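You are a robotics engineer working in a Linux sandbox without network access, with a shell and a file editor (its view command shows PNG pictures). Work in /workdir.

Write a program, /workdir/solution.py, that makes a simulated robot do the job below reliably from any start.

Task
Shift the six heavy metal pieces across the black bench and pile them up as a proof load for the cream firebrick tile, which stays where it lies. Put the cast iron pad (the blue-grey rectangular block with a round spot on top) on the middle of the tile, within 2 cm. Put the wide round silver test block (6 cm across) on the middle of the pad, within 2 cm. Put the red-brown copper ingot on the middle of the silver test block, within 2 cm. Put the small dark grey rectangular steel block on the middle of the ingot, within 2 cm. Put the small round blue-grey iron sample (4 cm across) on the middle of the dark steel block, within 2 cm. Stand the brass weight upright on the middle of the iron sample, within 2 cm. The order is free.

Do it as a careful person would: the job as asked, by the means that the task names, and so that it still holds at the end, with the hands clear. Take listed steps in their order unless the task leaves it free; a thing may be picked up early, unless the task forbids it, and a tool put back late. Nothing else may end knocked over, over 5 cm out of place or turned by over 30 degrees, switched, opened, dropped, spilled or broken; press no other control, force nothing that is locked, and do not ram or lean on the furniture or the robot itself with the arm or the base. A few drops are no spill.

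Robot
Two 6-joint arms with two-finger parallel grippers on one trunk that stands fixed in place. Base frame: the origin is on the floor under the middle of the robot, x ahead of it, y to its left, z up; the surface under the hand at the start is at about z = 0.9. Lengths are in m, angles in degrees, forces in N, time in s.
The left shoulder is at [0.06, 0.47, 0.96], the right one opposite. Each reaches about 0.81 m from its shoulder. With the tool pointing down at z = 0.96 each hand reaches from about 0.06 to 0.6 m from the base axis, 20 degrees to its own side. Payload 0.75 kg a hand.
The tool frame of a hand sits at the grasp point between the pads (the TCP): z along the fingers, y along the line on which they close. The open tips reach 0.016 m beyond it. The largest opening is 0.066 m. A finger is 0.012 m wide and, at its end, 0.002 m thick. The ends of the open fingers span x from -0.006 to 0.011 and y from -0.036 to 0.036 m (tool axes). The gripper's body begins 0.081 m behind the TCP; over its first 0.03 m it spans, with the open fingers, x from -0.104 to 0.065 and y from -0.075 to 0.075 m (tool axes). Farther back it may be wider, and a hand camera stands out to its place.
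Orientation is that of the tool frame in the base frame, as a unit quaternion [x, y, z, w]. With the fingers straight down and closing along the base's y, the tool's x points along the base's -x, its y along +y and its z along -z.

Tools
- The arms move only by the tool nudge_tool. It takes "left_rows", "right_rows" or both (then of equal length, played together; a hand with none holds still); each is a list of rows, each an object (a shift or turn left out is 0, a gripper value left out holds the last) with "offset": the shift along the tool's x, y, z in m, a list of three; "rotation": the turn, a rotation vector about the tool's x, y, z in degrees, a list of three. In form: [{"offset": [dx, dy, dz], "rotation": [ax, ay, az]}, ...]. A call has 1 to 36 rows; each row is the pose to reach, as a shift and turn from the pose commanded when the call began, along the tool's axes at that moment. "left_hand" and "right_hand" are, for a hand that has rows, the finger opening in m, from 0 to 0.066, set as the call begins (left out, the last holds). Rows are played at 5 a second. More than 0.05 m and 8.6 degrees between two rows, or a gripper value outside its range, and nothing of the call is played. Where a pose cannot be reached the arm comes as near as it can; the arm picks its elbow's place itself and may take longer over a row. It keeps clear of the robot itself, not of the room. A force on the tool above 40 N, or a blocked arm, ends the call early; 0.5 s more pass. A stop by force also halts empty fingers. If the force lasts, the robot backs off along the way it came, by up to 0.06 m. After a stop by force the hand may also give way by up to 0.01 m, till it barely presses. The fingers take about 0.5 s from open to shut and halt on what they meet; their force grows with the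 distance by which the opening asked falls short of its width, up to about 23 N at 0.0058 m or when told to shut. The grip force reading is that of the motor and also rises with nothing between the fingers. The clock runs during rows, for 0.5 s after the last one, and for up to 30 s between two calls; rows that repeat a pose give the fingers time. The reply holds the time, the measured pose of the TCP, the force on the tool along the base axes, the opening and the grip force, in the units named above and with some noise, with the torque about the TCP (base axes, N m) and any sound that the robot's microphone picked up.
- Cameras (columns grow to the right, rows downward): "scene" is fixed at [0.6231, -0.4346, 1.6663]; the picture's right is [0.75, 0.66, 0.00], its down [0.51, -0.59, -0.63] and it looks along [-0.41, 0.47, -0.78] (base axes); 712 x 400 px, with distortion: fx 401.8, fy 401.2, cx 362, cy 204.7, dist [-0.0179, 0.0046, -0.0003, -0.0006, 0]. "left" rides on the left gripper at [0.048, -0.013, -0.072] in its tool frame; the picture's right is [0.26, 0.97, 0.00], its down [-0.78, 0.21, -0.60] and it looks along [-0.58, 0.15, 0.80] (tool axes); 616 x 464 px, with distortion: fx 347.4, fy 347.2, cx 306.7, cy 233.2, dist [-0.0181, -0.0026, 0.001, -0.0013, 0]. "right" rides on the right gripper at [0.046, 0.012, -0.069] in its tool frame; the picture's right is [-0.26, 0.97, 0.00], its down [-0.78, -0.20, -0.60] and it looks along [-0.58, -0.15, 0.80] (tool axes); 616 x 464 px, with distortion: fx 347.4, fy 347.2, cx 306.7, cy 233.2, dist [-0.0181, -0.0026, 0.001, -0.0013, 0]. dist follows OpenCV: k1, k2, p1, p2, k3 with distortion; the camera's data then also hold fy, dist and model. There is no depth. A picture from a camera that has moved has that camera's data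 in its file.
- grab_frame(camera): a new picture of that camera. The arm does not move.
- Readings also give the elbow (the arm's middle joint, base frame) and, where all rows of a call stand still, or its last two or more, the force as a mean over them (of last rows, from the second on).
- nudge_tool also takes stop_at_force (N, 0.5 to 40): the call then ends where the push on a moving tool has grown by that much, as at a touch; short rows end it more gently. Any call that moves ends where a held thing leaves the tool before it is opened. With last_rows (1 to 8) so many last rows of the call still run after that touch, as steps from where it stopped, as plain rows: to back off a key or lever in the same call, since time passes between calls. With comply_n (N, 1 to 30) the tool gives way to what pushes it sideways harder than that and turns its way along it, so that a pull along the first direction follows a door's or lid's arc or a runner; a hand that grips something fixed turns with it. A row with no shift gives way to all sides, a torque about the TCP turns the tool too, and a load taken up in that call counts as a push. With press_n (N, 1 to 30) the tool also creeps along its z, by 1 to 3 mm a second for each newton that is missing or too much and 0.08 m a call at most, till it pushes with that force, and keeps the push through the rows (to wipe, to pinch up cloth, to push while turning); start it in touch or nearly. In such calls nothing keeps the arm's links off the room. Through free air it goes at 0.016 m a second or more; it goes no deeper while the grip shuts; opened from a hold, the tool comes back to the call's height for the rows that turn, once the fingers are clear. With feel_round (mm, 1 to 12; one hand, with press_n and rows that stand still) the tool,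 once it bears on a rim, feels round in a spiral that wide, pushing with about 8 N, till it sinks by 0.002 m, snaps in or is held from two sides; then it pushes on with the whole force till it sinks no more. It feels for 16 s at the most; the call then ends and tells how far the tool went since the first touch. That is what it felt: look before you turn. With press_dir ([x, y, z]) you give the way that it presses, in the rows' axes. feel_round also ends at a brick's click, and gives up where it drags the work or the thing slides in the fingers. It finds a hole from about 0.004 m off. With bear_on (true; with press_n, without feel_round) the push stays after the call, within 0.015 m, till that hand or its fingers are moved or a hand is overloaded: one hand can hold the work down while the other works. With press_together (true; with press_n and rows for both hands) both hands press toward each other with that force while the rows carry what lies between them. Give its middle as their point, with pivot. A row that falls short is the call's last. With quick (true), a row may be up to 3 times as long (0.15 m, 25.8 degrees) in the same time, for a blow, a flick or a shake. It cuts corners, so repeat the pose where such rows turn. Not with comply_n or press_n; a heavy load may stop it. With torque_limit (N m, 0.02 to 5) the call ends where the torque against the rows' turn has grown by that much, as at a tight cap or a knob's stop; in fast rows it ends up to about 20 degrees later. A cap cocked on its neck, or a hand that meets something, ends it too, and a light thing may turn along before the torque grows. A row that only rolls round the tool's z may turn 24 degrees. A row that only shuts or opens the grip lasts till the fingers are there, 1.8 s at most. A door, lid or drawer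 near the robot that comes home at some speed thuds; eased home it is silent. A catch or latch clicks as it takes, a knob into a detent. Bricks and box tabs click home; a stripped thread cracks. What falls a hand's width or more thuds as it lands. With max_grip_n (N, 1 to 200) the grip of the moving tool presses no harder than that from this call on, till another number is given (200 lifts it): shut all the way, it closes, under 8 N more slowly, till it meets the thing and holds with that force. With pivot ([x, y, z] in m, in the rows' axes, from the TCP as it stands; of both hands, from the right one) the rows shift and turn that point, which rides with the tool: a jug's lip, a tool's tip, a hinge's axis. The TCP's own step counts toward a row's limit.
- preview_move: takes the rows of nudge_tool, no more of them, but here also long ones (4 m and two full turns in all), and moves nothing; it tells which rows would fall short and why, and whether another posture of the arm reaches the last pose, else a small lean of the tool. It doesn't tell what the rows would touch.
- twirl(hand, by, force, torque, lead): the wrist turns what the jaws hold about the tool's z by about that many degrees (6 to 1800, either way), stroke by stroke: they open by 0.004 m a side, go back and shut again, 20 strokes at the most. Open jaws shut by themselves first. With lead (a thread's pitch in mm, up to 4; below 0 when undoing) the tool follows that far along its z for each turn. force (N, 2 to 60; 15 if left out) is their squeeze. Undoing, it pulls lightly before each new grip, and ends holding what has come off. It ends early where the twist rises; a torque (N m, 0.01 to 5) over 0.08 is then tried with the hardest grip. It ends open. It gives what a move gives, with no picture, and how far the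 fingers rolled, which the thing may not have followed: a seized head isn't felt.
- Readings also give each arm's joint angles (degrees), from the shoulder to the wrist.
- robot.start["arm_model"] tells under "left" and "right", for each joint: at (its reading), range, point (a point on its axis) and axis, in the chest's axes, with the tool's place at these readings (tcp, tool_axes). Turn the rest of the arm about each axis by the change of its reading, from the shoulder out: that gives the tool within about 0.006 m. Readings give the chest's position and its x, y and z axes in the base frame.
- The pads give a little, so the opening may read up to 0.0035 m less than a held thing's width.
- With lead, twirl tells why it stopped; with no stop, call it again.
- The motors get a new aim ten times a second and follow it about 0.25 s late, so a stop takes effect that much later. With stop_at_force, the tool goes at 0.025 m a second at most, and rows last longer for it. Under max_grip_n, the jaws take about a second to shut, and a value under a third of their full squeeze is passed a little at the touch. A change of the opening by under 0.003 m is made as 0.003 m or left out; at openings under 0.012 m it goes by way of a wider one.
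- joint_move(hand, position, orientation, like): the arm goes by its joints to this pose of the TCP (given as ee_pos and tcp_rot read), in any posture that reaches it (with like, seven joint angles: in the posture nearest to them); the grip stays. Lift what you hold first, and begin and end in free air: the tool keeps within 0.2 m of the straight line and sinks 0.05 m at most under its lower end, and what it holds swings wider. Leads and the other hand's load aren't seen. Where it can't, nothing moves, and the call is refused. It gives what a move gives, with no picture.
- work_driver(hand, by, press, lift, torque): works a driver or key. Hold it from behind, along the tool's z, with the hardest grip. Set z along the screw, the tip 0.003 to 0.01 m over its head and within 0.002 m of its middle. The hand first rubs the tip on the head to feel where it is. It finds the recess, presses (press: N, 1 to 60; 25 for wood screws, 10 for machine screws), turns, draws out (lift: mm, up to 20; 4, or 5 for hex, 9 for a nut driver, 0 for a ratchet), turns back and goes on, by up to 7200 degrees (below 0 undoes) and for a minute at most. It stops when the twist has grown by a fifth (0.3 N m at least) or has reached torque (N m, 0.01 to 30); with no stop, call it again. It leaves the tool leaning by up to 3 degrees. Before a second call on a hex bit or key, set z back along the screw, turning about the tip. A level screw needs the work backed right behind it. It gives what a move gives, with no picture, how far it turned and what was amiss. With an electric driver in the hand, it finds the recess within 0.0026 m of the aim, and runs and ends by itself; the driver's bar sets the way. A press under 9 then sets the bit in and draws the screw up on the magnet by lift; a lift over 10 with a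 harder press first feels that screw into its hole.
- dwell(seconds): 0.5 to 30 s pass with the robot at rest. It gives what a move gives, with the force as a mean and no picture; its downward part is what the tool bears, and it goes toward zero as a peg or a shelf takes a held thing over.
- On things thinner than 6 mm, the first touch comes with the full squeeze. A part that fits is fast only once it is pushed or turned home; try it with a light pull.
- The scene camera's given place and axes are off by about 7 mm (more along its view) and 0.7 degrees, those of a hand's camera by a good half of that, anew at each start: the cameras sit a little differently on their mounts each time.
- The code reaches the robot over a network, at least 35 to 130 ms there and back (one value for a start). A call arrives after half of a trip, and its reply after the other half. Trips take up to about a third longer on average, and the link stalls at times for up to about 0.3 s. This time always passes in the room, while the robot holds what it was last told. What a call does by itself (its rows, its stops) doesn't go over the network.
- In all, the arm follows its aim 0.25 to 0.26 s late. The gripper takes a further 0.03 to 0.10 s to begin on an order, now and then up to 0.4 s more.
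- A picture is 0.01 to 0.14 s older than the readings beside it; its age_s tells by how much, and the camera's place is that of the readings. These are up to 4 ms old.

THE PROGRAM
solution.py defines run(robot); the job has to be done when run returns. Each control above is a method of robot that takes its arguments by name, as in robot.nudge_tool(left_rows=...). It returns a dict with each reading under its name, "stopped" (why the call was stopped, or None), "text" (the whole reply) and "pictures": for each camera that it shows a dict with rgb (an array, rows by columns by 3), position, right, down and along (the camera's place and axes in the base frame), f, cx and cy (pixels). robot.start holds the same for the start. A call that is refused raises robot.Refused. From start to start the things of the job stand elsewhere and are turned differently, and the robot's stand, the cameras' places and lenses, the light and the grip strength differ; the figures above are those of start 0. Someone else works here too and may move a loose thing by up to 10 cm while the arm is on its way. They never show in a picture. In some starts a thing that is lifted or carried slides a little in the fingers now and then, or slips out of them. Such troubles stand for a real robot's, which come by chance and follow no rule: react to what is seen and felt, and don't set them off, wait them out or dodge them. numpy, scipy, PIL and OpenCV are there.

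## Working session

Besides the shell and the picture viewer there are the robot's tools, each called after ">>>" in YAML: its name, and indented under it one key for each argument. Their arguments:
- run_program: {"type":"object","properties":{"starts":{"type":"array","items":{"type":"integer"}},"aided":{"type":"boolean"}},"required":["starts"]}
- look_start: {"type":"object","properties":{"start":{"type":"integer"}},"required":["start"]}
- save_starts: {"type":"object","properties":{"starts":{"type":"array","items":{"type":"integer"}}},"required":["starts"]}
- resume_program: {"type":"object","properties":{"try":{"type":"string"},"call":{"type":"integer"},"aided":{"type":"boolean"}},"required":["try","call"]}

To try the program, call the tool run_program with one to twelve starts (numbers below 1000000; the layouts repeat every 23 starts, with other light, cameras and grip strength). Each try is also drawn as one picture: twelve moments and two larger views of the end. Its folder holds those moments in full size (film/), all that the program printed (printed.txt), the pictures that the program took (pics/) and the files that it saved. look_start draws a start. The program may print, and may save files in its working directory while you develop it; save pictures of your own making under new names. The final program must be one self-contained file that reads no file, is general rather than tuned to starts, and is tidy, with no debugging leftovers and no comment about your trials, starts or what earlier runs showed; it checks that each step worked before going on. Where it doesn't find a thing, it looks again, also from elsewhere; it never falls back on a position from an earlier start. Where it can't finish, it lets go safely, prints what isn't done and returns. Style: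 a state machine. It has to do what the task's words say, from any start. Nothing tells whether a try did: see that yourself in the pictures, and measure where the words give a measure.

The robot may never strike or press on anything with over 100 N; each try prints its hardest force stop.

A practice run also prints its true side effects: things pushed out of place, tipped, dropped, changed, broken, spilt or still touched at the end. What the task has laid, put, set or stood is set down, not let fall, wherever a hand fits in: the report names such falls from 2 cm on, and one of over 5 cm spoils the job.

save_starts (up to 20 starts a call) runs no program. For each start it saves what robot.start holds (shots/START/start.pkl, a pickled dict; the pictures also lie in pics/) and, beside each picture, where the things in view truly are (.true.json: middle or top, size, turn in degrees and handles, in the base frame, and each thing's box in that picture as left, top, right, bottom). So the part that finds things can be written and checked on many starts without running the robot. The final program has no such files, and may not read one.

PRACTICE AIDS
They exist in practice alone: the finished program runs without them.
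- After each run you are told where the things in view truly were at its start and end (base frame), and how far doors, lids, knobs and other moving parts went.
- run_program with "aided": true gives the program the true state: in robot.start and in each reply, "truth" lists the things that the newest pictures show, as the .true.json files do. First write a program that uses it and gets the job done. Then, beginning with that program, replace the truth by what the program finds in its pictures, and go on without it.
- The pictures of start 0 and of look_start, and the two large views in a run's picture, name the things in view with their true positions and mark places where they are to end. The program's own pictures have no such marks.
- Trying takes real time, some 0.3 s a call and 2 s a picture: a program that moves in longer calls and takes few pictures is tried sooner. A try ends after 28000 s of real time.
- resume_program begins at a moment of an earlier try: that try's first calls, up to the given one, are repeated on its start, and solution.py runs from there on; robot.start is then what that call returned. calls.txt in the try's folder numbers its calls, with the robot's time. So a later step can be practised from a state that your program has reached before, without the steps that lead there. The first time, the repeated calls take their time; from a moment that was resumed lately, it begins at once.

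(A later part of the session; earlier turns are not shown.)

```bash
cd /workdir; cat src/4_planning.py
```

```text
# ------------------------------------------------------------------ planning

HOVER = 0.07
ABOVE = 0.03
TIP_CLEARANCE, BODY_CLEARANCE = 0.004, 0.009
YAWS = np.arange(-180, 180, 15) * DEG
TILTS = np.arange(-60, 61, 10) * DEG
OFFSETS = (0, -0.006, 0.006, -0.011, 0.011, -0.018, 0.018)


def shortfall(value, wanted, scale):
    return (np.maximum(wanted - value, 0) / scale) ** 2


def opening_for(gap):
    return min(FULL_OPENING, gap / 1.058 + 0.003)


def grip_width(kind, grip):
    """The thing's width along the line on which the fingers close."""
    return kind.body.width if abs(grip[1, 1]) > 0.7 else kind.body.length


def release_opening(kind, grip):
    return opening_for(grip_width(kind, grip) + 0.016)


def imbalance(kind, grip):
    """The cost of holding a thing beside its middle."""
    point = carried(grip, GRIP_POINT[None])[..., 0, :2]
    return (np.linalg.norm(point, axis=-1) * kind.mass / 0.0018) ** 2


def lean(grip):
    """The cost of a leaning grip, from which a thing that slips would tumble."""
    return (np.arccos(np.clip(-grip[..., 2, 2], -1, 1)) / (25 * DEG)) ** 2


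def stretch(joints):
    """The cost of an outstretched arm, whose friction reads as a force that stops it."""
    return shortfall(joints[..., 2], 60 * DEG, 6 * DEG)


def grips(kind):
    """Tool poses, in the thing's frame, that hold it; a block also off its middle."""
    body = kind.body
    if body.round:
        choices = product(YAWS, [0], TILTS)
    else:
        choices = [(yaw + half_turn, offset, tilt)
                   for yaw, width, span in ((0, body.width, body.length), (np.pi / 2, body.length, body.width))
                   for offset in OFFSETS if width < 0.06 and abs(offset) < span / 2 - 0.006
                   for half_turn, tilt in product((0, np.pi), TILTS)]
    yaws, offsets, tilts = np.array(list(choices)).T
    points = pose(np.outer(offsets, X) + kind.grip_height * Z)
    tools = turn(Z, yaws) @ points @ pointing_down(0, tilts) @ pose(-GRIP_POINT)
    spheres = hand_spheres(FULL_OPENING)
    clearances = np.where(spheres[:, 2] > -0.03, TIP_CLEARANCE, BODY_CLEARANCE)
    lowest = (carried(tools, spheres[:, :3])[..., 2] - spheres[:, 3] - clearances).min(axis=1)
    return pose(np.outer(np.maximum(-lowest, 0), Z)) @ tools


def shallowness(kind, grip):
    """The cost of a grip that had to be raised to keep the hand off the bench."""
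    return shortfall(kind.grip_height - carried(grip, GRIP_POINT[None])[..., 0, 2], -0.002, 0.004)


def sweep(tools, shifts):
    """For each tool, poses along a shift of its own or one common to all."""
    return pose(np.linspace(0, 1, 5)[:, None] * np.reshape(shifts, (-1, 1, 3))) @ tools[:, None]


class Space:
    """The room that one arm has: the bench, the fixed things and the loose ones."""
    LINK_RADIUS = 0.038

    def __init__(self, world, arm, *without):
        self.world, self.arm = world, arm
        fixed = world.fixed_solids()
        loose = [solid for thing in world.known(*without) for solid in thing.solids()]
        solids = [np.array([[0, 0, 1, -BENCH]])] + fixed + loose
        self.planes = np.vstack(solids).astype(np.float32)
        self.ends = np.cumsum([0] + [len(solid) for solid in solids])
        counts = [1, len(fixed), len(loose)]
        self.needed = np.repeat([0.002, 0.005, 0.001], counts)
        self.wanted = np.repeat([0.002, 0.028, 0.011], counts)
        self.passing = np.repeat([0.018, 0.018, 0.014], counts)
        self.tops = np.array([solid[solid[:, 2] > 0.99, 3].max(initial=-9) for solid in solids]) * -1

    def gaps(self, centres, radii=0.0):
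        """For each set of spheres, the least gap to each solid."""
        flat = centres.reshape(-1, 3).astype(np.float32)
        values = self.planes[:, :3] @ flat.T + self.planes[:, 3:]
        outside = np.array([values[a:b].max(axis=0) for a, b in zip(self.ends, self.ends[1:])])
        outside = outside.reshape(len(self.ends) - 1, *centres.shape[:-1]) - radii
        return np.moveaxis(outside.min(axis=-1), 0, -1)

    def arm_gaps(self, tools, opening):
        spheres = hand_spheres(opening)
        links = self.arm.link_spheres(self.arm.solve(tools))
        return np.minimum(self.gaps(carried(tools, spheres[:, :3]), spheres[:, 3]),
                          self.gaps(links, self.LINK_RADIUS))

    def all_gaps(self, tools, opening, load):
        gaps = self.arm_gaps(tools, opening)
        return gaps if load is None else np.minimum(gaps, self.gaps(carried(tools, load)))

    def stroke_costs(self, strokes, opening, load=None):
        """How awkward short, slow strokes are; infinite for those that can't be made.
        A load may stay as near to a thing as it is at the start."""
        joints = self.arm.solve(strokes)
        room = self.arm.room(joints).min(axis=1)
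        smooth = np.abs(np.diff(joints, axis=1)).max(axis=(1, 2)) < 0.6
        costs = np.full(len(strokes), np.inf)
        able = np.flatnonzero((room > 2 * DEG) & smooth)
        if len(able):
            gaps = self.arm_gaps(strokes[able], opening).min(axis=1)
            below = strokes[able, :1, 2, 3] > self.tops + 0.012
            free = (gaps > self.needed).all(axis=1)
            if load is not None:
                load_gaps = self.gaps(carried(strokes[able], load))
                least = np.minimum(self.needed + 0.002, load_gaps[:, :1] - 0.0003)
                free &= (load_gaps > least).all(axis=(1, 2))
            tight = (shortfall(gaps, self.wanted, 0.55 * self.wanted) * ~below).max(axis=1)
            stretched = stretch(joints[able]).max(axis=1)
            costs[able[free]] = (2 * tight + stretched + shortfall(room[able], 16 * DEG, 10 * DEG))[free]
        return costs

    def exposure(self, tools, load):
        """How bad it would be to lose the load at these poses: high up, or off the bench."""
        if load is None:
            return np.zeros(len(tools))
        foot = carried(tools, load[:1])[:, 0]
        off_bench = (foot[:, :2] < self.world.bench_area()[0] + 0.025).any(axis=1)
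        return 12 * np.maximum(foot[:, 2] - BENCH, 0) + 6 * off_bench

    def leg_cost(self, first, second, opening, load, margins, least_room):
        tools = np.r_[[first], line(first, second, 0.012, 5 * DEG)]
        joints = self.arm.solve(tools)
        if self.arm.room(joints).min() < least_room or np.abs(np.diff(joints, axis=0)).max() > 0.35:
            return np.inf
        gaps = self.all_gaps(tools, opening, load)
        if (gaps < margins).any():
            return np.inf
        near = shortfall(gaps, 2 * self.passing, self.passing).max(axis=1)
        unease = near + self.exposure(tools, load) + stretch(joints)
        return self.length(first, second) * (1 + unease.mean()) + 0.03

    @staticmethod
    def length(first, second):
        cosine = ((first[..., :3, :3] * second[..., :3, :3]).sum(axis=(-1, -2)) - 1) / 2
        return np.hypot(np.linalg.norm(first[..., :3, 3] - second[..., :3, 3], axis=-1),
                        0.08 * np.arccos(np.clip(cosine, -1, 1)))

    def waypoints(self, start, goal, loaded, count):
        """Poses to pass through: beside, behind and over both ends, and some at random."""
        random = np.random.default_rng(count)
        ends = np.array([start, goal])
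        towards = (goal - start)[:3, 3] * [1, 1, 0]
        poses = [pose(way + rise * Z) @ end
                 for end, sign in zip(ends, (1, -1))
                 for way in (0 * X, -0.05 * X, sign * 0.11 * unit(towards))
                 for rise in (0, 0.03, 0.06, 0.12, sign * (goal - start)[2, 3])]
        for _ in range(count):
            end = ends[random.integers(2)]
            place = start[:3, 3] + random.uniform(-0.1, 1.1) * (goal - start)[:3, 3]
            place += random.uniform([-0.14, -0.08, -0.05], [0.04, 0.08, 0.15])
            rotation = turn(Z, random.uniform(-np.pi, np.pi) * random.random()) @ end
            if not loaded and random.random() < 0.5:
                rotation = pointing_down(random.uniform(-np.pi, np.pi), random.uniform(-0.4, 0.4))
            poses.append(pose(place, rotation[:3, :3]))
        return np.array(poses)

    def route(self, start, goal, opening, load=None):
        """The poses to pass from start to goal, in straight legs; None without a way."""
        for count in (50, 250):
            nodes = self.waypoints(start, goal, load is not None, count)
            nodes = nodes[self.arm.room(self.arm.solve(nodes)) > 4 * DEG]
            if len(nodes):
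                nodes = nodes[(self.all_gaps(nodes, opening, load) > self.passing).all(axis=1)]
            path = self.search(np.r_[[start, goal], nodes], opening, load, 4 * count)
            if path is not None:
                return path
        return None

    def search(self, nodes, opening, load, rounds):
        """The cheapest way from the first node to the second. A leg is checked
        only once it lies on the way that seems the cheapest."""
        margins = np.minimum(self.passing, self.all_gaps(nodes, opening, load) - 0.0015)
        joints = self.arm.solve(nodes)
        rooms = np.minimum(self.arm.room(joints) - 0.5 * DEG, 1 * DEG)
        unease = self.exposure(nodes, load) + stretch(joints) / 2
        costs = self.length(nodes[:, None], nodes) * (1 + (unease[:, None] + unease) / 2) + 0.03
        costs[np.abs(joints[:, None, 5] - joints[:, 5]) > 175 * DEG] = np.inf
        checked = np.zeros(costs.shape, bool)
        best, best_cost = None, np.inf
        for _ in range(rounds):
            totals, before = dijkstra(costs, indices=0, return_predecessors=True)
            if 1.15 * totals[1] >= best_cost:
                break
            path = [1]
            while path[-1] != 0:
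                path.append(before[path[-1]])
            for a, b in zip(path, path[1:]):
                if not checked[a, b]:
                    checked[a, b] = checked[b, a] = True
                    costs[a, b] = costs[b, a] = self.leg_cost(
                        nodes[a], nodes[b], opening, load, margins[[a, b]].min(axis=0), rooms[[a, b]].min())
            cost = costs[path[1:], path[:-1]].sum()
            if cost < best_cost:
                best, best_cost = nodes[path[-2::-1]], cost
        return best


@dataclass
class Goal:
    """Where a piece is to go: on the middle of another thing, or on the bench."""
    support: Thing = None
    spot: np.ndarray = None

    def frame(self, yaw):
        if self.support is None:
            return pose([*self.spot, BENCH]) @ turn(Z, yaw)
        return pose([*self.support.place, self.support.top]) @ turn(Z, yaw)


@dataclass
class Pick:
    """A way to grip a thing. The hand comes from the hover and goes on by the stroke."""
    grip: np.ndarray
    opening: float
    hover: np.ndarray
    cost: float
    stroke: np.ndarray = None


@dataclass
class Setting:
    """A way to set a held thing down, and the shift on which the hand leaves it."""
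    yaw: float
    retreat: np.ndarray
    cost: float


def picks(space, kind, frame, lifted):
    """The best ways to grip a thing that lies at this frame, the best first."""
    local = grips(kind)
    local = local[space.arm.room(space.arm.solve(frame @ local)) > 2 * DEG]
    tools = frame @ local
    widths = np.array([grip_width(kind, grip) for grip in local])
    radial = unit((tools[:, :3, 3] - space.arm.shoulder) * [1, 1, 0])
    unsteady = 1 + 2 * (tools[:, :3, 1] * radial).sum(1) ** 2
    costs = np.full(len(tools), np.inf)
    openings, ways = np.zeros(len(tools)), np.zeros((len(tools), 3))
    for width in set(widths):
        these = np.flatnonzero(widths == width)
        for opening in sorted({opening_for(width + 2 * side) for side in (0.009, 0.006, 0.004)}):
            narrow = shortfall((finger_gap(opening) - width) / 2, 0.009, 0.005) * unsteady[these]
            for upward in (0, 0.5, 1):
                way = unit(upward * Z - (1 - upward) * tools[these, :3, 2])
                cost = space.stroke_costs(sweep(tools[these], HOVER * way), opening)
                cost += narrow + upward ** 2 * lean(local[these])
                better = cost < costs[these]
                costs[these[better]], openings[these[better]], ways[these[better]] = (
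                    cost[better], opening, way[better])
    costs += shallowness(kind, local) + (lean(local) + imbalance(kind, local)) * (1 if lifted else 0.2)
    return [Pick(local[index], openings[index], HOVER * ways[index], costs[index])
            for index in np.argsort(costs)[:min(50, np.isfinite(costs).sum())]]


def loaded_costs(space, kind, frame, grip, shifts):
    """How awkward it is to shift a gripped thing from its frame in each of these ways."""
    load = carried(np.linalg.inv(grip), kind.hull())
    strokes = sweep(np.array([frame @ grip] * len(shifts)), shifts)
    return space.stroke_costs(strokes, opening_for(grip_width(kind, grip)), load)


def lifts(space, kind, frame):
    """The ways to take up a thing that lies at this frame, the best first."""
    result = []
    for pick in picks(space, kind, frame, True):
        rises = ABOVE * np.array([Z, pick.hover / pick.hover[2]])
        costs = loaded_costs(space, kind, frame, pick.grip, rises) / 4 + [0, 0.2]
        if costs.min() < np.inf:
            result.append(replace(pick, cost=pick.cost + costs.min(), stroke=rises[costs.argmin()]))
    return sorted(result, key=lambda pick: pick.cost)


def best_setting(space, kind, grip, goal, coming_from):
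    """The best way to set down a thing that is held with this grip; None without one."""
    yaws = YAWS + (heading(goal.support.frame) if goal.support else 0)
    tools = goal.frame(yaws) @ grip
    opening = release_opening(kind, grip)
    load = carried(np.linalg.inv(grip), kind.hull())
    costs = space.stroke_costs(sweep(tools, ABOVE * Z), opening, load)
    if costs.min() == np.inf:
        return None
    retreats = HOVER * np.stack([-tools[:, :3, 2], np.tile(Z, (len(tools), 1))])
    leaving = np.array([space.stroke_costs(sweep(tools, shifts), opening) for shifts in retreats])
    leaving[1] += 0.5
    costs += leaving.min(axis=0) / 2
    if goal.support and not (kind.body.round or goal.support.kind.body.round):
        costs += 1.2 * np.sin(YAWS) ** 2
    roll = space.arm.solve(tools)[:, 5] - space.arm.solve(coming_from)[5]
    costs += 0.8 * (roll / np.pi) ** 2
    index = costs.argmin()
    if costs[index] == np.inf:
        return None
    return Setting(yaws[index], retreats[leaving[:, index].argmin(), index], costs[index])


def free_spots(space, kind, shoulders, keep_clear=()):
    """Some clear places on the bench, those that the shoulders reach well first."""
    low, high = space.world.bench_area()
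    radius = np.hypot(kind.body.length, kind.body.width) / 2
    spots = np.mgrid[low[0] + radius + 0.015:high[0]:0.01, low[1] + radius + 0.015:high[1]:0.01].reshape(2, -1).T
    points = np.c_[spots, np.full(len(spots), BENCH)][:, None] + np.outer([0.01, 0.04], Z)
    clear = space.gaps(points)[:, 1:].min(axis=1) - radius
    reach = np.linalg.norm(spots[:, None] - np.array(shoulders)[:, :2], axis=2).max(axis=1)
    for place in keep_clear:
        clear = np.minimum(clear, np.linalg.norm(spots - place, axis=1) - 0.09)
    costs = shortfall(clear, 0.05, 0.02) + shortfall(-reach, -0.45, 0.08)
    result = []
    for index in np.argsort(costs):
        if clear[index] > 0.012 and all(np.linalg.norm(spots[index] - spot) > 0.03 for spot in result):
            result.append(spots[index])
        if len(result) == 8:
            break
    return result


@dataclass
class Transfer:
    """One piece's way from where it lies to a goal."""
    hand: object
    piece: Thing
    pick: Pick
    goal: Goal
    setting: Setting
    cost: float

    @property
    def dragged(self):
        return self.pick.stroke[2] == 0

    @property
    def end(self):
        return self.goal.frame(self.setting.yaw)


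class Planner:
    """Chooses the hand and the grip. Where the direct way is awkward, it sets the
    piece down on the bench in between, drags it free, or clears a neighbour away."""
    AWKWARD, VERY_AWKWARD = 3.0, 5.5
    EXTRA_TRANSFER = 1.6
    DRAGS = np.array([length * turn(Z, angle * DEG)[:3, 0]
                      for length in (0.022, 0.042) for angle in (90, 135, 180, 225, 270)])

    def __init__(self, world, hands):
        self.world, self.hands = world, hands
        self.failures = []

    def note_failure(self, transfer):
        self.failures.append((transfer.hand, transfer.piece.frame @ transfer.pick.grip))

    def surcharge(self, hand, tool):
        """The cost of fetching a parked hand, and of a grip like one that has failed."""
        return 0.4 * hand.parked + 2 * sum(other is hand and (gap_between(tool, failed) < [0.015, 12 * DEG]).all()
                                           for other, failed in self.failures)

    def best(self, piece, frame, goals, cleared=None):
        """For each goal that it can be carried to, the piece's best transfer."""
        kind, result = piece.kind, {}
        for hand in self.hands:
            space = Space(self.world, hand.arm, piece, cleared)
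            for pick, (index, goal) in product(lifts(space, kind, frame), enumerate(goals)):
                cost = pick.cost + self.surcharge(hand, frame @ pick.grip)
                if goal.support:
                    cost += imbalance(kind, pick.grip)
                if index in result and cost >= result[index].cost:
                    continue
                setting = best_setting(space, kind, pick.grip, goal, frame @ pick.grip)
                if setting and (index not in result or cost + setting.cost < result[index].cost):
                    result[index] = Transfer(hand, piece, pick, goal, setting, cost + setting.cost)
        return list(result.values())

    def spots(self, piece, *keep_clear):
        shoulders = [hand.arm.shoulder for hand in self.hands]
        space = Space(self.world, self.hands[0].arm, piece)
        return [Goal(spot=spot) for spot in free_spots(space, piece.kind, shoulders, keep_clear)]

    def drags(self, piece):
        """For each way that it can be pulled along the bench, the piece's best transfer."""
        kind, frame, result = piece.kind, piece.frame, {}
        spots = piece.place + self.DRAGS[:, :2]
        on_bench = (spots > self.world.bench_area()[0] + kind.body.length / 2 + 0.008).all(axis=1)
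        for hand in self.hands:
            space = Space(self.world, hand.arm, piece)
            for pick in picks(space, kind, frame, False)[:15]:
                tool = frame @ pick.grip
                costs = (loaded_costs(space, kind, frame, pick.grip, self.DRAGS) / 4
                         + space.stroke_costs(sweep(pose(self.DRAGS) @ tool, pick.hover), pick.opening) / 2
                         + pick.cost + self.surcharge(hand, tool))
                for index in np.flatnonzero(on_bench & (costs < np.inf)):
                    if index not in result or costs[index] < result[index].cost:
                        result[index] = Transfer(hand, piece, replace(pick, stroke=self.DRAGS[index]),
                                                 Goal(spot=spots[index]), Setting(heading(frame), pick.hover, 0),
                                                 costs[index])
        return list(result.values())

    def next_transfer(self, piece, goal):
        """The first transfer on the piece's best way to its goal; None without a way."""
        finishes = {}

        def finish(frame):
            key = frame.round(3).tobytes()
            if key not in finishes:
                finishes[key] = min((last.cost for last in self.best(piece, frame, [goal])), default=np.inf)
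            return finishes[key] + self.EXTRA_TRANSFER

        def ways(frame, cleared=None):
            """The whole cost and the first transfer of each way from this frame."""
            found = [(first.cost, first) for first in self.best(piece, frame, [goal], cleared)]
            if least(found) > self.AWKWARD:
                for first in self.best(piece, frame, self.spots(piece), cleared):
                    if first.cost + self.EXTRA_TRANSFER < least(found):
                        found.append((first.cost + finish(first.end), first))
            return found

        def least(found):
            return min((cost for cost, _ in found), default=np.inf)

        options = ways(piece.frame)
        if least(options) > self.VERY_AWKWARD and piece.level == BENCH:
            for first in sorted(self.drags(piece), key=lambda drag: drag.cost):
                if first.cost + self.EXTRA_TRANSFER < least(options) - 1:
                    options.append((first.cost + self.EXTRA_TRANSFER + least(ways(first.end)), first))
            for other in self.world.known(piece):
                if (other.kind in PILE[1:] and other.level == BENCH and not self.world.lying_on(other)
                        and np.linalg.norm(other.place - piece.place) < 0.11):
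                    rest = self.EXTRA_TRANSFER + least(ways(piece.frame, other))
                    if rest < least(options):
                        options += [(first.cost + rest, first)
                                    for first in self.best(other, other.frame, self.spots(other, piece.place))]
        return min(options, key=lambda option: option[0])[1] if least(options) < np.inf else None


def viewpoints(space, mount, point, present, used):
    """Tool poses that show the point clear of the fingers, the best first.
    Those near a camera place that has been used come last."""
    sight = mount[:3, :3] @ unit(np.array([0, -0.33, 1]))
    rotations = pointing_down(YAWS[:, None], np.arange(-45, 31, 15) * DEG).reshape(-1, 4, 4)
    tools = np.concatenate([pose(point) @ rotations @ pose(-distance * sight - mount[:3, 3])
                            for distance in (0.2, 0.26, 0.33)])
    tools = tools[space.arm.room(space.arm.solve(tools)) > 6 * DEG]
    if len(tools):
        tools = tools[(space.arm_gaps(tools, FULL_OPENING) > space.passing + 0.012).all(axis=1)]
    eyes = (tools @ mount)[:, :3, 3]
    around = point + 0.025 * np.array([X, Y, -X, -Y])
    blockers = [solid for solid in space.world.blockers()
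                if (solid[:, :3] @ point + solid[:, 3]).max() > 0.012]
    distances = np.linalg.norm(eyes - point, axis=1)
    costs = (((eyes - point)[:, 2] / distances - 0.85) / 0.15) ** 2 + 8 * distances
    costs += 2 * space.length(tools, present) + 3 * sum(hidden(spot, eyes, blockers) for spot in around) / 4
    costs += stretch(space.arm.solve(tools))
    for eye in used:
        costs += shortfall(np.linalg.norm(eyes - eye, axis=1), 0.16, 0.08)
    return tools[np.argsort(costs)]
```

```bash
cd /workdir; cat src/2_vision.py
```

```text
# ------------------------------------------------------------------ pictures

# Bounds on log(red / green), log(blue / green) and the mean level of a top
# face, and the share of it that must be evenly lit.
COLOURS = {"cream": ((-0.20, -0.30, 70), (0.22, 0.22, 256), 0.65),
           "silver": ((-0.20, -0.22, 70), (0.20, 0.25, 256), 0.65),
           "blue-grey": ((-0.28, -0.10, 65), (0.12, 0.32, 256), 0.65),
           "dark grey": ((-0.18, -0.28, 35), (0.22, 0.14, 215), 0.65),
           "red-brown": ((0.35, -1.00, 25), (0.98, -0.18, 220), 0.5),
           "brass": ((-0.08, -1.60, 30), (0.42, -0.33, 230), 0.25),
           "red": ((0.40, -0.30, 25), (2.50, 0.30, 220), 0.5)}
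WORK_AREA = np.array([[0.2, -0.55], [0.82, 0.5]])
CELL = 0.002
DIRECTIONS = 12


@dataclass
class Fit:
    """A model laid on a picture, as a twist from where it was expected."""
    frame: np.ndarray
    twist: np.ndarray
    expected: np.ndarray
    spread: np.ndarray
    top_match: float = 1.0
    contour_match: float = 1.0
    share: float = 1.0

    @property
    def match(self):
        return max(self.top_match, self.contour_match)

    @property
    def both(self):
        return (self.top_match + self.contour_match) / 2

    @property
    def surprise(self):
        return self.twist @ np.linalg.solve(self.expected, self.twist)


@dataclass
class Outline:
    """The points of a model's edges that show in a view. Off the contour a
    rounded edge may seem to lie anywhere within the slack."""
    points: np.ndarray
    tangents: np.ndarray
    on_top: np.ndarray
    on_contour: np.ndarray
    share: float = 1.0
    slack: float = 0.0


class View:
    """One picture, freed of distortion, and the joint readings it was taken at."""

    def __init__(self, picture, joints):
        self.joints = joints
        self.focal = np.array([picture["f"], picture.get("fy", picture["f"])])
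        self.centre = np.array([picture["cx"], picture["cy"]])
        rgb = np.asarray(picture["rgb"], np.float32)
        self.size = np.array(rgb.shape[1::-1])
        matrix = np.r_[np.c_[np.diag(self.focal), self.centre], [Z]]
        maps = cv2.initUndistortRectifyMap(matrix, np.array(picture.get("dist", np.zeros(5)), float),
                                           None, matrix, rgb.shape[1::-1], cv2.CV_32FC1)
        rgb = cv2.remap(rgb, *maps, cv2.INTER_LINEAR, borderMode=cv2.BORDER_REPLICATE)
        self.image = cv2.GaussianBlur(rgb, (0, 0), 0.7)
        axes = np.array([picture["right"], picture["down"], picture["along"]]).T
        self.reported = pose(picture["position"], Rotation.from_matrix(axes).as_matrix())
        self.camera = self.reported
        self.covered = np.zeros(rgb.shape[:2], np.uint8)
        self.edge_list = None

    @property
    def eye(self):
        return self.camera[:3, 3]

    def pixels(self, points):
        local = (points - self.eye) @ self.camera[:3, :3]
        return local[..., :2] / np.maximum(local[..., 2:], 0.003) * self.focal + self.centre

    def rays(self, pixels):
        flat = (pixels - self.centre) / self.focal
        return unit(np.c_[flat, np.ones(len(flat))] @ self.camera[:3, :3].T)

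    def at_height(self, pixels, height):
        rays = self.rays(pixels)
        return self.eye + rays * (height - self.eye[2]) / np.minimum(rays[:, 2:], -0.02)

    def cover_fingers(self, tool, opening):
        for side in (-1, 1):
            corners = np.array([[x, side * (finger_gap(opening) / 2 + y), z]
                                for z, *section in FINGER for x in section[:2] for y in section[2:]])
            outline = cv2.convexHull(self.pixels(carried(tool, corners)).astype(np.int32))
            cv2.fillConvexPoly(self.covered, outline, 1)
        self.covered = cv2.dilate(self.covered, np.ones((7, 7), np.uint8))

    def shows(self, points, blockers=()):
        pixels = self.pixels(points)
        inside = ((pixels > 4) & (pixels < self.size - 5)).all(-1)
        inside &= (points - self.eye) @ self.camera[:3, 2] > 0.02
        cells = np.where(inside[..., None], pixels, 0).astype(int)
        inside &= self.covered[cells[..., 1], cells[..., 0]] == 0
        if len(blockers) and inside.any():
            inside[inside] = ~hidden(self.eye, points[inside], blockers)
        return inside

    def colours(self, pixels):
        pixels = pixels.astype(np.float32)
        return cv2.remap(self.image, pixels[..., 0], pixels[..., 1], cv2.INTER_LINEAR,
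                         borderMode=cv2.BORDER_REPLICATE)

    def top_colours(self, kind, frame, blockers):
        rim, normals = kind.body.rim(0.004)
        points = carried(frame, 0.95 * rim - (kind.body.bevel + 0.0025) * normals + kind.body.top * Z)
        points = points[self.shows(points, blockers)]
        return self.colours(self.pixels(points)[None])[0] + 1 if len(points) > 2 else None

    def has_colour(self, kind, frame, blockers=()):
        """Whether the thing's top, as far as it shows, evenly has the kind's colour."""
        colours = self.top_colours(kind, frame, blockers)
        if colours is None:
            return False
        red, green, blue = middle = np.median(colours, axis=0)
        found = np.array([np.log(red / green), np.log(blue / green), middle.mean()])
        least, most, evenness = COLOURS[kind.colour]
        even = np.linalg.norm(colours - middle, axis=1) < 0.33 * np.linalg.norm(middle)
        return bool(((found >= least) & (found <= most)).all() and even.mean() > evenness)

    def stands_out(self, kind, frame, blockers, on_bench):
        """Whether most of the thing's surround differs from its top. The bench is darker."""
        outline = self.outline_of(kind, blockers)(frame)
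        pixels = self.pixels(outline.points[outline.on_contour])
        middle = self.pixels(frame[:3, 3] + kind.height / 2 * Z)
        around = self.colours((pixels + 7 * unit(pixels - middle))[None])[0]
        top = np.median(self.top_colours(kind, frame, blockers), axis=0)
        if on_bench and kind not in (INGOT, WEIGHT, MOUNT):
            return (around.max(axis=1) < 0.85 * top.max()).mean() > 0.7
        return (np.linalg.norm(around - top, axis=1) > 0.07 * np.linalg.norm(top)).mean() > 0.8

    def edges_across(self, pixels, normals, reach):
        """The offsets and slopes of the edges on short lines through the pixels.
        A thin line, with the same colour on both sides, is no edge."""
        steps = np.arange(-reach - 4, reach + 4.01, 0.5)
        across = pixels[:, None] + steps[:, None] * normals[:, None]
        along = 1.5 * normals[:, None, ::-1] * [1, -1]
        profile = sum(self.colours(across + k * along) for k in (-1, 0, 1)) / 3
        slope = np.linalg.norm(profile[:, 8:-6] - profile[:, 6:-8], axis=2) / np.sqrt(3)
        contrast = np.linalg.norm(profile[:, 16:] - profile[:, :-16], axis=2) / np.sqrt(3)
        before, here, after = slope[:, :-2], slope[:, 1:-1], slope[:, 2:]
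        peak = (here > before) & (here >= after)
        offsets = steps[8:-8] + 0.25 * (before - after) / np.minimum(before - 2 * here + after, -1e-6)
        return np.where(peak, offsets, 0), np.minimum(here, contrast / 2.5) * peak

    def fit(self, outline, frame, expected, start=None, reach=None):
        """Lay an outline on the picture's edges.

        The outline is a function of the model's frame. Expected is the covariance
        of the twist from the frame to the truth. The matches are the shares of
        the top rim and of the contour that have found an edge.
        """
        twist = np.zeros(6) if start is None else twist_between(frame, start)
        stiffness = np.linalg.inv(expected)
        fine_passes = 0
        while fine_passes < 2:
            current = twisted(frame, twist)
            shown = outline(current)
            points, tangents = shown.points, shown.tangents
            if shown.on_top.sum() < 8 or shown.on_contour.sum() < 8:
                return None
            pixels = self.pixels(points)
            normals = unit(self.pixels(points + 1e-4 * tangents) - pixels)[:, ::-1] * [1, -1]
            depth = (points - self.eye) @ self.camera[:3, 2]
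            pull = np.c_[normals * self.focal, -(normals * (pixels - self.centre)).sum(1)]
            pull = pull @ self.camera[:3, :3].T / depth[:, None]
            jacobian = np.c_[pull, np.cross(points - current[:3, 3], pull)]
            slack = ~shown.on_contour * shown.slack * self.focal[0] / depth
            if reach is None:
                blur = np.sqrt(((jacobian @ expected) * jacobian).sum(1).mean())
                reach = int(np.clip(2.5 * blur + 2, 5, 20))
            offsets, slopes = self.edges_across(pixels, normals, reach)
            strength = slopes ** 2 / (slopes ** 2 + 25)
            step = np.zeros(6)
            for width in reach * np.array([0.5, 0.45, 0.4, 0.35, 0.3]):
                likely = strength * np.exp(-0.5 * ((offsets - (jacobian @ step)[:, None]) / width) ** 2)
                total = likely.sum(1)
                target = (likely * offsets).sum(1) / np.maximum(total, 1e-9)
                weight = total / (total + 0.25) / (max(2.0, width ** 2) + 4 * slack ** 2)
                information = stiffness + jacobian.T @ (jacobian * weight[:, None])
                step = np.linalg.solve(information, jacobian.T @ (weight * target) - stiffness @ twist)
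            twist = twist + step
            fine_passes += reach <= 3
            reach = max(3, int(reach * 0.6))
        offsets, slopes = self.edges_across(pixels, normals, 6)
        close = np.abs(offsets - (jacobian @ step)[:, None]) < 1.1 + slack[:, None]
        matched = np.clip((slopes * close).max(1) / 2 - 0.75, 0, 1)
        return Fit(twisted(frame, twist), twist, expected, np.linalg.inv(information),
                   matched[shown.on_top].mean(), matched[shown.on_contour].mean(), shown.share)

    def outline_of(self, kind, blockers):
        """The kind's outline as a function of its frame."""
        def outline(frame):
            eye = carried(np.linalg.inv(frame), self.eye[None])[0]
            step = np.clip(np.linalg.norm(eye) / 70, 0.002, 0.004)
            groups = []
            for part in kind.parts:
                points, tangents, contour = part.edges(eye, step)
                top = (points[:, 2] > part.top - 1.3 * part.bevel) & (np.abs(tangents[:, 2]) < 0.5)
                free = ~hidden(eye, points, [other.solid(-0.001) for other in kind.parts
                                             if other.bottom > part.bottom])
                groups.append((points[free], tangents[free], top[free], contour[free]))
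            points, tangents, top, contour = (np.concatenate(column) for column in zip(*groups))
            points, tangents = carried(frame, points), tangents @ frame[:3, :3].T
            shown = self.shows(points, blockers)
            return Outline(points[shown], tangents[shown], top[shown], contour[shown],
                           (shown & top).sum() / max(top.sum(), 1), 0.5 * kind.body.bevel)
        return outline

    def edge_points(self):
        """All edge pixels, with a step along each edge and its strength."""
        if self.edge_list is None:
            slopes = np.stack([cv2.Sobel(self.image, -1, *order) / 8 for order in ((1, 0), (0, 1))], -1)
            channel = np.linalg.norm(slopes, axis=-1).argmax(-1)
            slopes = np.take_along_axis(slopes, channel[..., None, None], 2)[:, :, 0]
            scaled = (16 * slopes).astype(np.int16)
            ridge = cv2.Canny(scaled[..., 0].copy(), scaled[..., 1].copy(), 32, 48, L2gradient=True)
            rows, columns = np.nonzero((ridge > 0) & (self.covered == 0))
            slopes = slopes[rows, columns]
            self.edge_list = (np.c_[columns, rows], unit(slopes)[:, ::-1] * [1, -1],
                              np.clip(np.linalg.norm(slopes, axis=1) / 4 - 0.4, 0, 1))
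        return self.edge_list

    def candidates(self, kind, level, area):
        """Scores and frames where the kind's top rim fits, its foot on that level."""
        height = level + kind.body.top
        margin = int(kind.body.length / CELL * 0.62) + 1
        origin = area[0] - margin * CELL
        shape = ((area[1] - area[0]) / CELL).astype(int)
        padded = shape + 2 * margin

        pixels, along, strength = self.edge_points()
        points = self.at_height(pixels, height)[:, :2]
        along = self.at_height(pixels + along, height)[:, :2] - points
        cells = np.round((points - origin) / CELL).astype(int)
        inside = ((cells >= 0) & (cells < padded)).all(1)
        sector = np.arctan2(along[inside, 1], along[inside, 0]) / np.pi * DIRECTIONS
        maps = np.zeros((DIRECTIONS, *padded), np.float32)
        for nearest in (np.floor(sector), np.ceil(sector)):
            np.maximum.at(maps, (nearest.astype(int) % DIRECTIONS, *cells[inside].T), strength[inside])
        grid = np.stack([*np.indices(padded), np.zeros(padded)], -1) * CELL + [*origin, height]
        unseen = 0.3 * ~self.shows(grid)
        maps = [np.maximum(cv2.GaussianBlur(cv2.dilate(layer, np.ones((3, 3))), (0, 0), 0.7), unseen)
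                .astype(np.float32) for layer in maps]

        rim, normals = kind.body.rim((kind.body.length + kind.body.width) / 16)
        turns = 1 if kind.body.round else int(np.pi * kind.body.length / 0.008)
        yaws = np.arange(turns) * np.pi / turns
        scores = np.zeros((turns, *shape), np.float32)
        for score, yaw in zip(scores, yaws):
            offsets = np.round(carried(turn(Z, yaw), rim)[:, :2] / CELL).astype(int) + margin
            sectors = (np.arctan2(normals[:, 1], normals[:, 0]) + yaw + np.pi / 2) / np.pi * DIRECTIONS
            for (row, column), sector in zip(offsets, np.round(sectors).astype(int) % DIRECTIONS):
                score += maps[sector][row:row + shape[0], column:column + shape[1]]
        best = scores.max(0) / len(rim)
        found = []
        for cell in np.argwhere((best >= cv2.dilate(best, np.ones((7, 7)))) & (best > 0.5)):
            yaw = yaws[scores[:, cell[0], cell[1]].argmax()]
            frame = pose([*(area[0] + cell * CELL), level]) @ turn(Z, yaw)
            if self.has_colour(kind, frame):
                found.append((float(best[cell[0], cell[1]]), frame))
        return found

    def blue_buttons(self):
        """Pixels of the blue spots that have a red switch to their right."""
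        red, green, blue = np.moveaxis(self.image + 8, -1, 0)
        mask = (blue > 1.8 * red) & (blue > 1.15 * green) & (blue > 70) & (self.covered == 0)
        _, _, stats, centres = cv2.connectedComponentsWithStats(mask.astype(np.uint8))
        result = []
        for area, pixel in zip(stats[1:, cv2.CC_STAT_AREA], centres[1:]):
            point = self.at_height(pixel[None], BENCH + BLUE_BUTTON[2])[0]
            size = np.sqrt(area) * np.linalg.norm(point - self.eye) / self.focal[0]
            around = np.mgrid[0:1, -2:3, -2:3].reshape(3, -1).T * 0.004
            switch = self.colours(self.pixels(point - BLUE_BUTTON + RED_SWITCH + around)[None])[0] + 8
            whole = self.shows(point + 2.5 * around[[0, 4, 20, 24]] * 0.6).all()
            if whole and 0.009 < size < 0.024 and (switch[:, 0] > 1.9 * switch[:, 1]).mean() > 0.15:
                result.append(pixel)
        return result


def fit_held(view, tool, kind, grip):
    """The grip as the picture shows it, or None. A held thing may have slid
    between the fingers, or turned about the line on which they close."""
    frame = tool @ np.linalg.inv(grip)
    point = carried(tool, GRIP_POINT[None])[0]
    axes = lever(frame[:3, 3] - point) @ np.kron(np.eye(2), tool[:3, :3])
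    outline = view.outline_of(kind, ())
    best = None
    for doubt, slides, angles in ((1, [0], [0]), (3, [0, 0.005, 0.01], [0, -9, 9, -18, 18])):
        deviations = [0.002 * doubt, 0.001, 0.002 * doubt, 1.2 * DEG, 3 * doubt * DEG, 1.5 * DEG]
        expected = axes @ np.diag(deviations) ** 2 @ axes.T
        for slide, angle in product(slides, angles):
            start = pose(point - slide * Z) @ turn(tool[:3, 1], angle * DEG) @ pose(-point) @ frame
            fit = view.fit(outline, frame, expected, start, 12)
            if fit and fit.surprise < 30 and (best is None or fit.both > best.both):
                best = fit
        if best and best.match > 0.8 and best.both > 0.7:
            return np.linalg.inv(best.frame) @ tool
    return None


def finger_edges():
    """Points and tangents on the edges of the open fingers that a hand camera sees."""
    near_tip, far_tip = (0.0108, 0.0333, 0.016), (-0.0014, 0.0330, 0.0155)
    points, tangents = [], []
    for start, end, count in ((near_tip, far_tip, 8), (far_tip, (-0.0175, 0.0374, -0.030), 24),
                              ((0.0086, 0.0361, 0.014), (0.014, 0.047, -0.012), 20)):
        for mirror in ((1, 1, 1), (1, -1, 1)):
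            points.append(np.linspace(start, end, count + 2)[1:-1] * mirror)
            tangents.append(np.tile(unit(np.subtract(end, start)) * mirror, (count, 1)))
    return np.vstack(points), np.vstack(tangents)


def fit_fingers(view, mount):
    """How the open fingers lie to the camera, as a twist in the camera's axes
    from where the nominal mount has them. The view's pose is the identity."""
    points, tangents = finger_edges()
    points, tangents = carried(np.linalg.inv(mount), points), tangents @ mount[:3, :3]
    pixels = view.pixels(points)
    normals = unit(view.pixels(points + 1e-4 * tangents) - pixels)[:, ::-1] * [1, -1]
    slopes = np.stack([cv2.Sobel(view.image, -1, *order) / 8 for order in ((1, 0), (0, 1))], -1)
    shifts = np.mgrid[-0.0105:0.0106:0.00075, -0.0105:0.0106:0.00075, -0.027:0.0271:0.0015].reshape(3, -1).T
    scores, maps = np.zeros(len(shifts)), {}
    for point, normal in zip(points, normals):
        sector = int(round(np.arctan2(normal[1], normal[0]) / np.pi * DIRECTIONS)) % DIRECTIONS
        if sector not in maps:
            across = np.linalg.norm(slopes @ normal, axis=-1)
            along = np.linalg.norm(slopes @ (normal[::-1] * [1, -1]), axis=-1)
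            maps[sector] = cv2.GaussianBlur(np.clip((across - 1.5 * along - 2) / 10, 0, 1), (0, 0), 2)
        cells = np.clip(np.round(view.pixels(point + shifts)), 0, view.size - 1).astype(int)
        scores += maps[sector][cells[:, 1], cells[:, 0]]

    def outline(frame):
        every = np.ones(len(points), bool)
        return Outline(carried(frame, points), tangents @ frame[:3, :3].T, every, every)

    expected = np.diag(np.array([0.004, 0.004, 0.009, 0.005, 0.005, 0.005]) ** 2)
    return view.fit(outline, np.eye(4), expected, pose(shifts[scores.argmax()]), reach=7)
```

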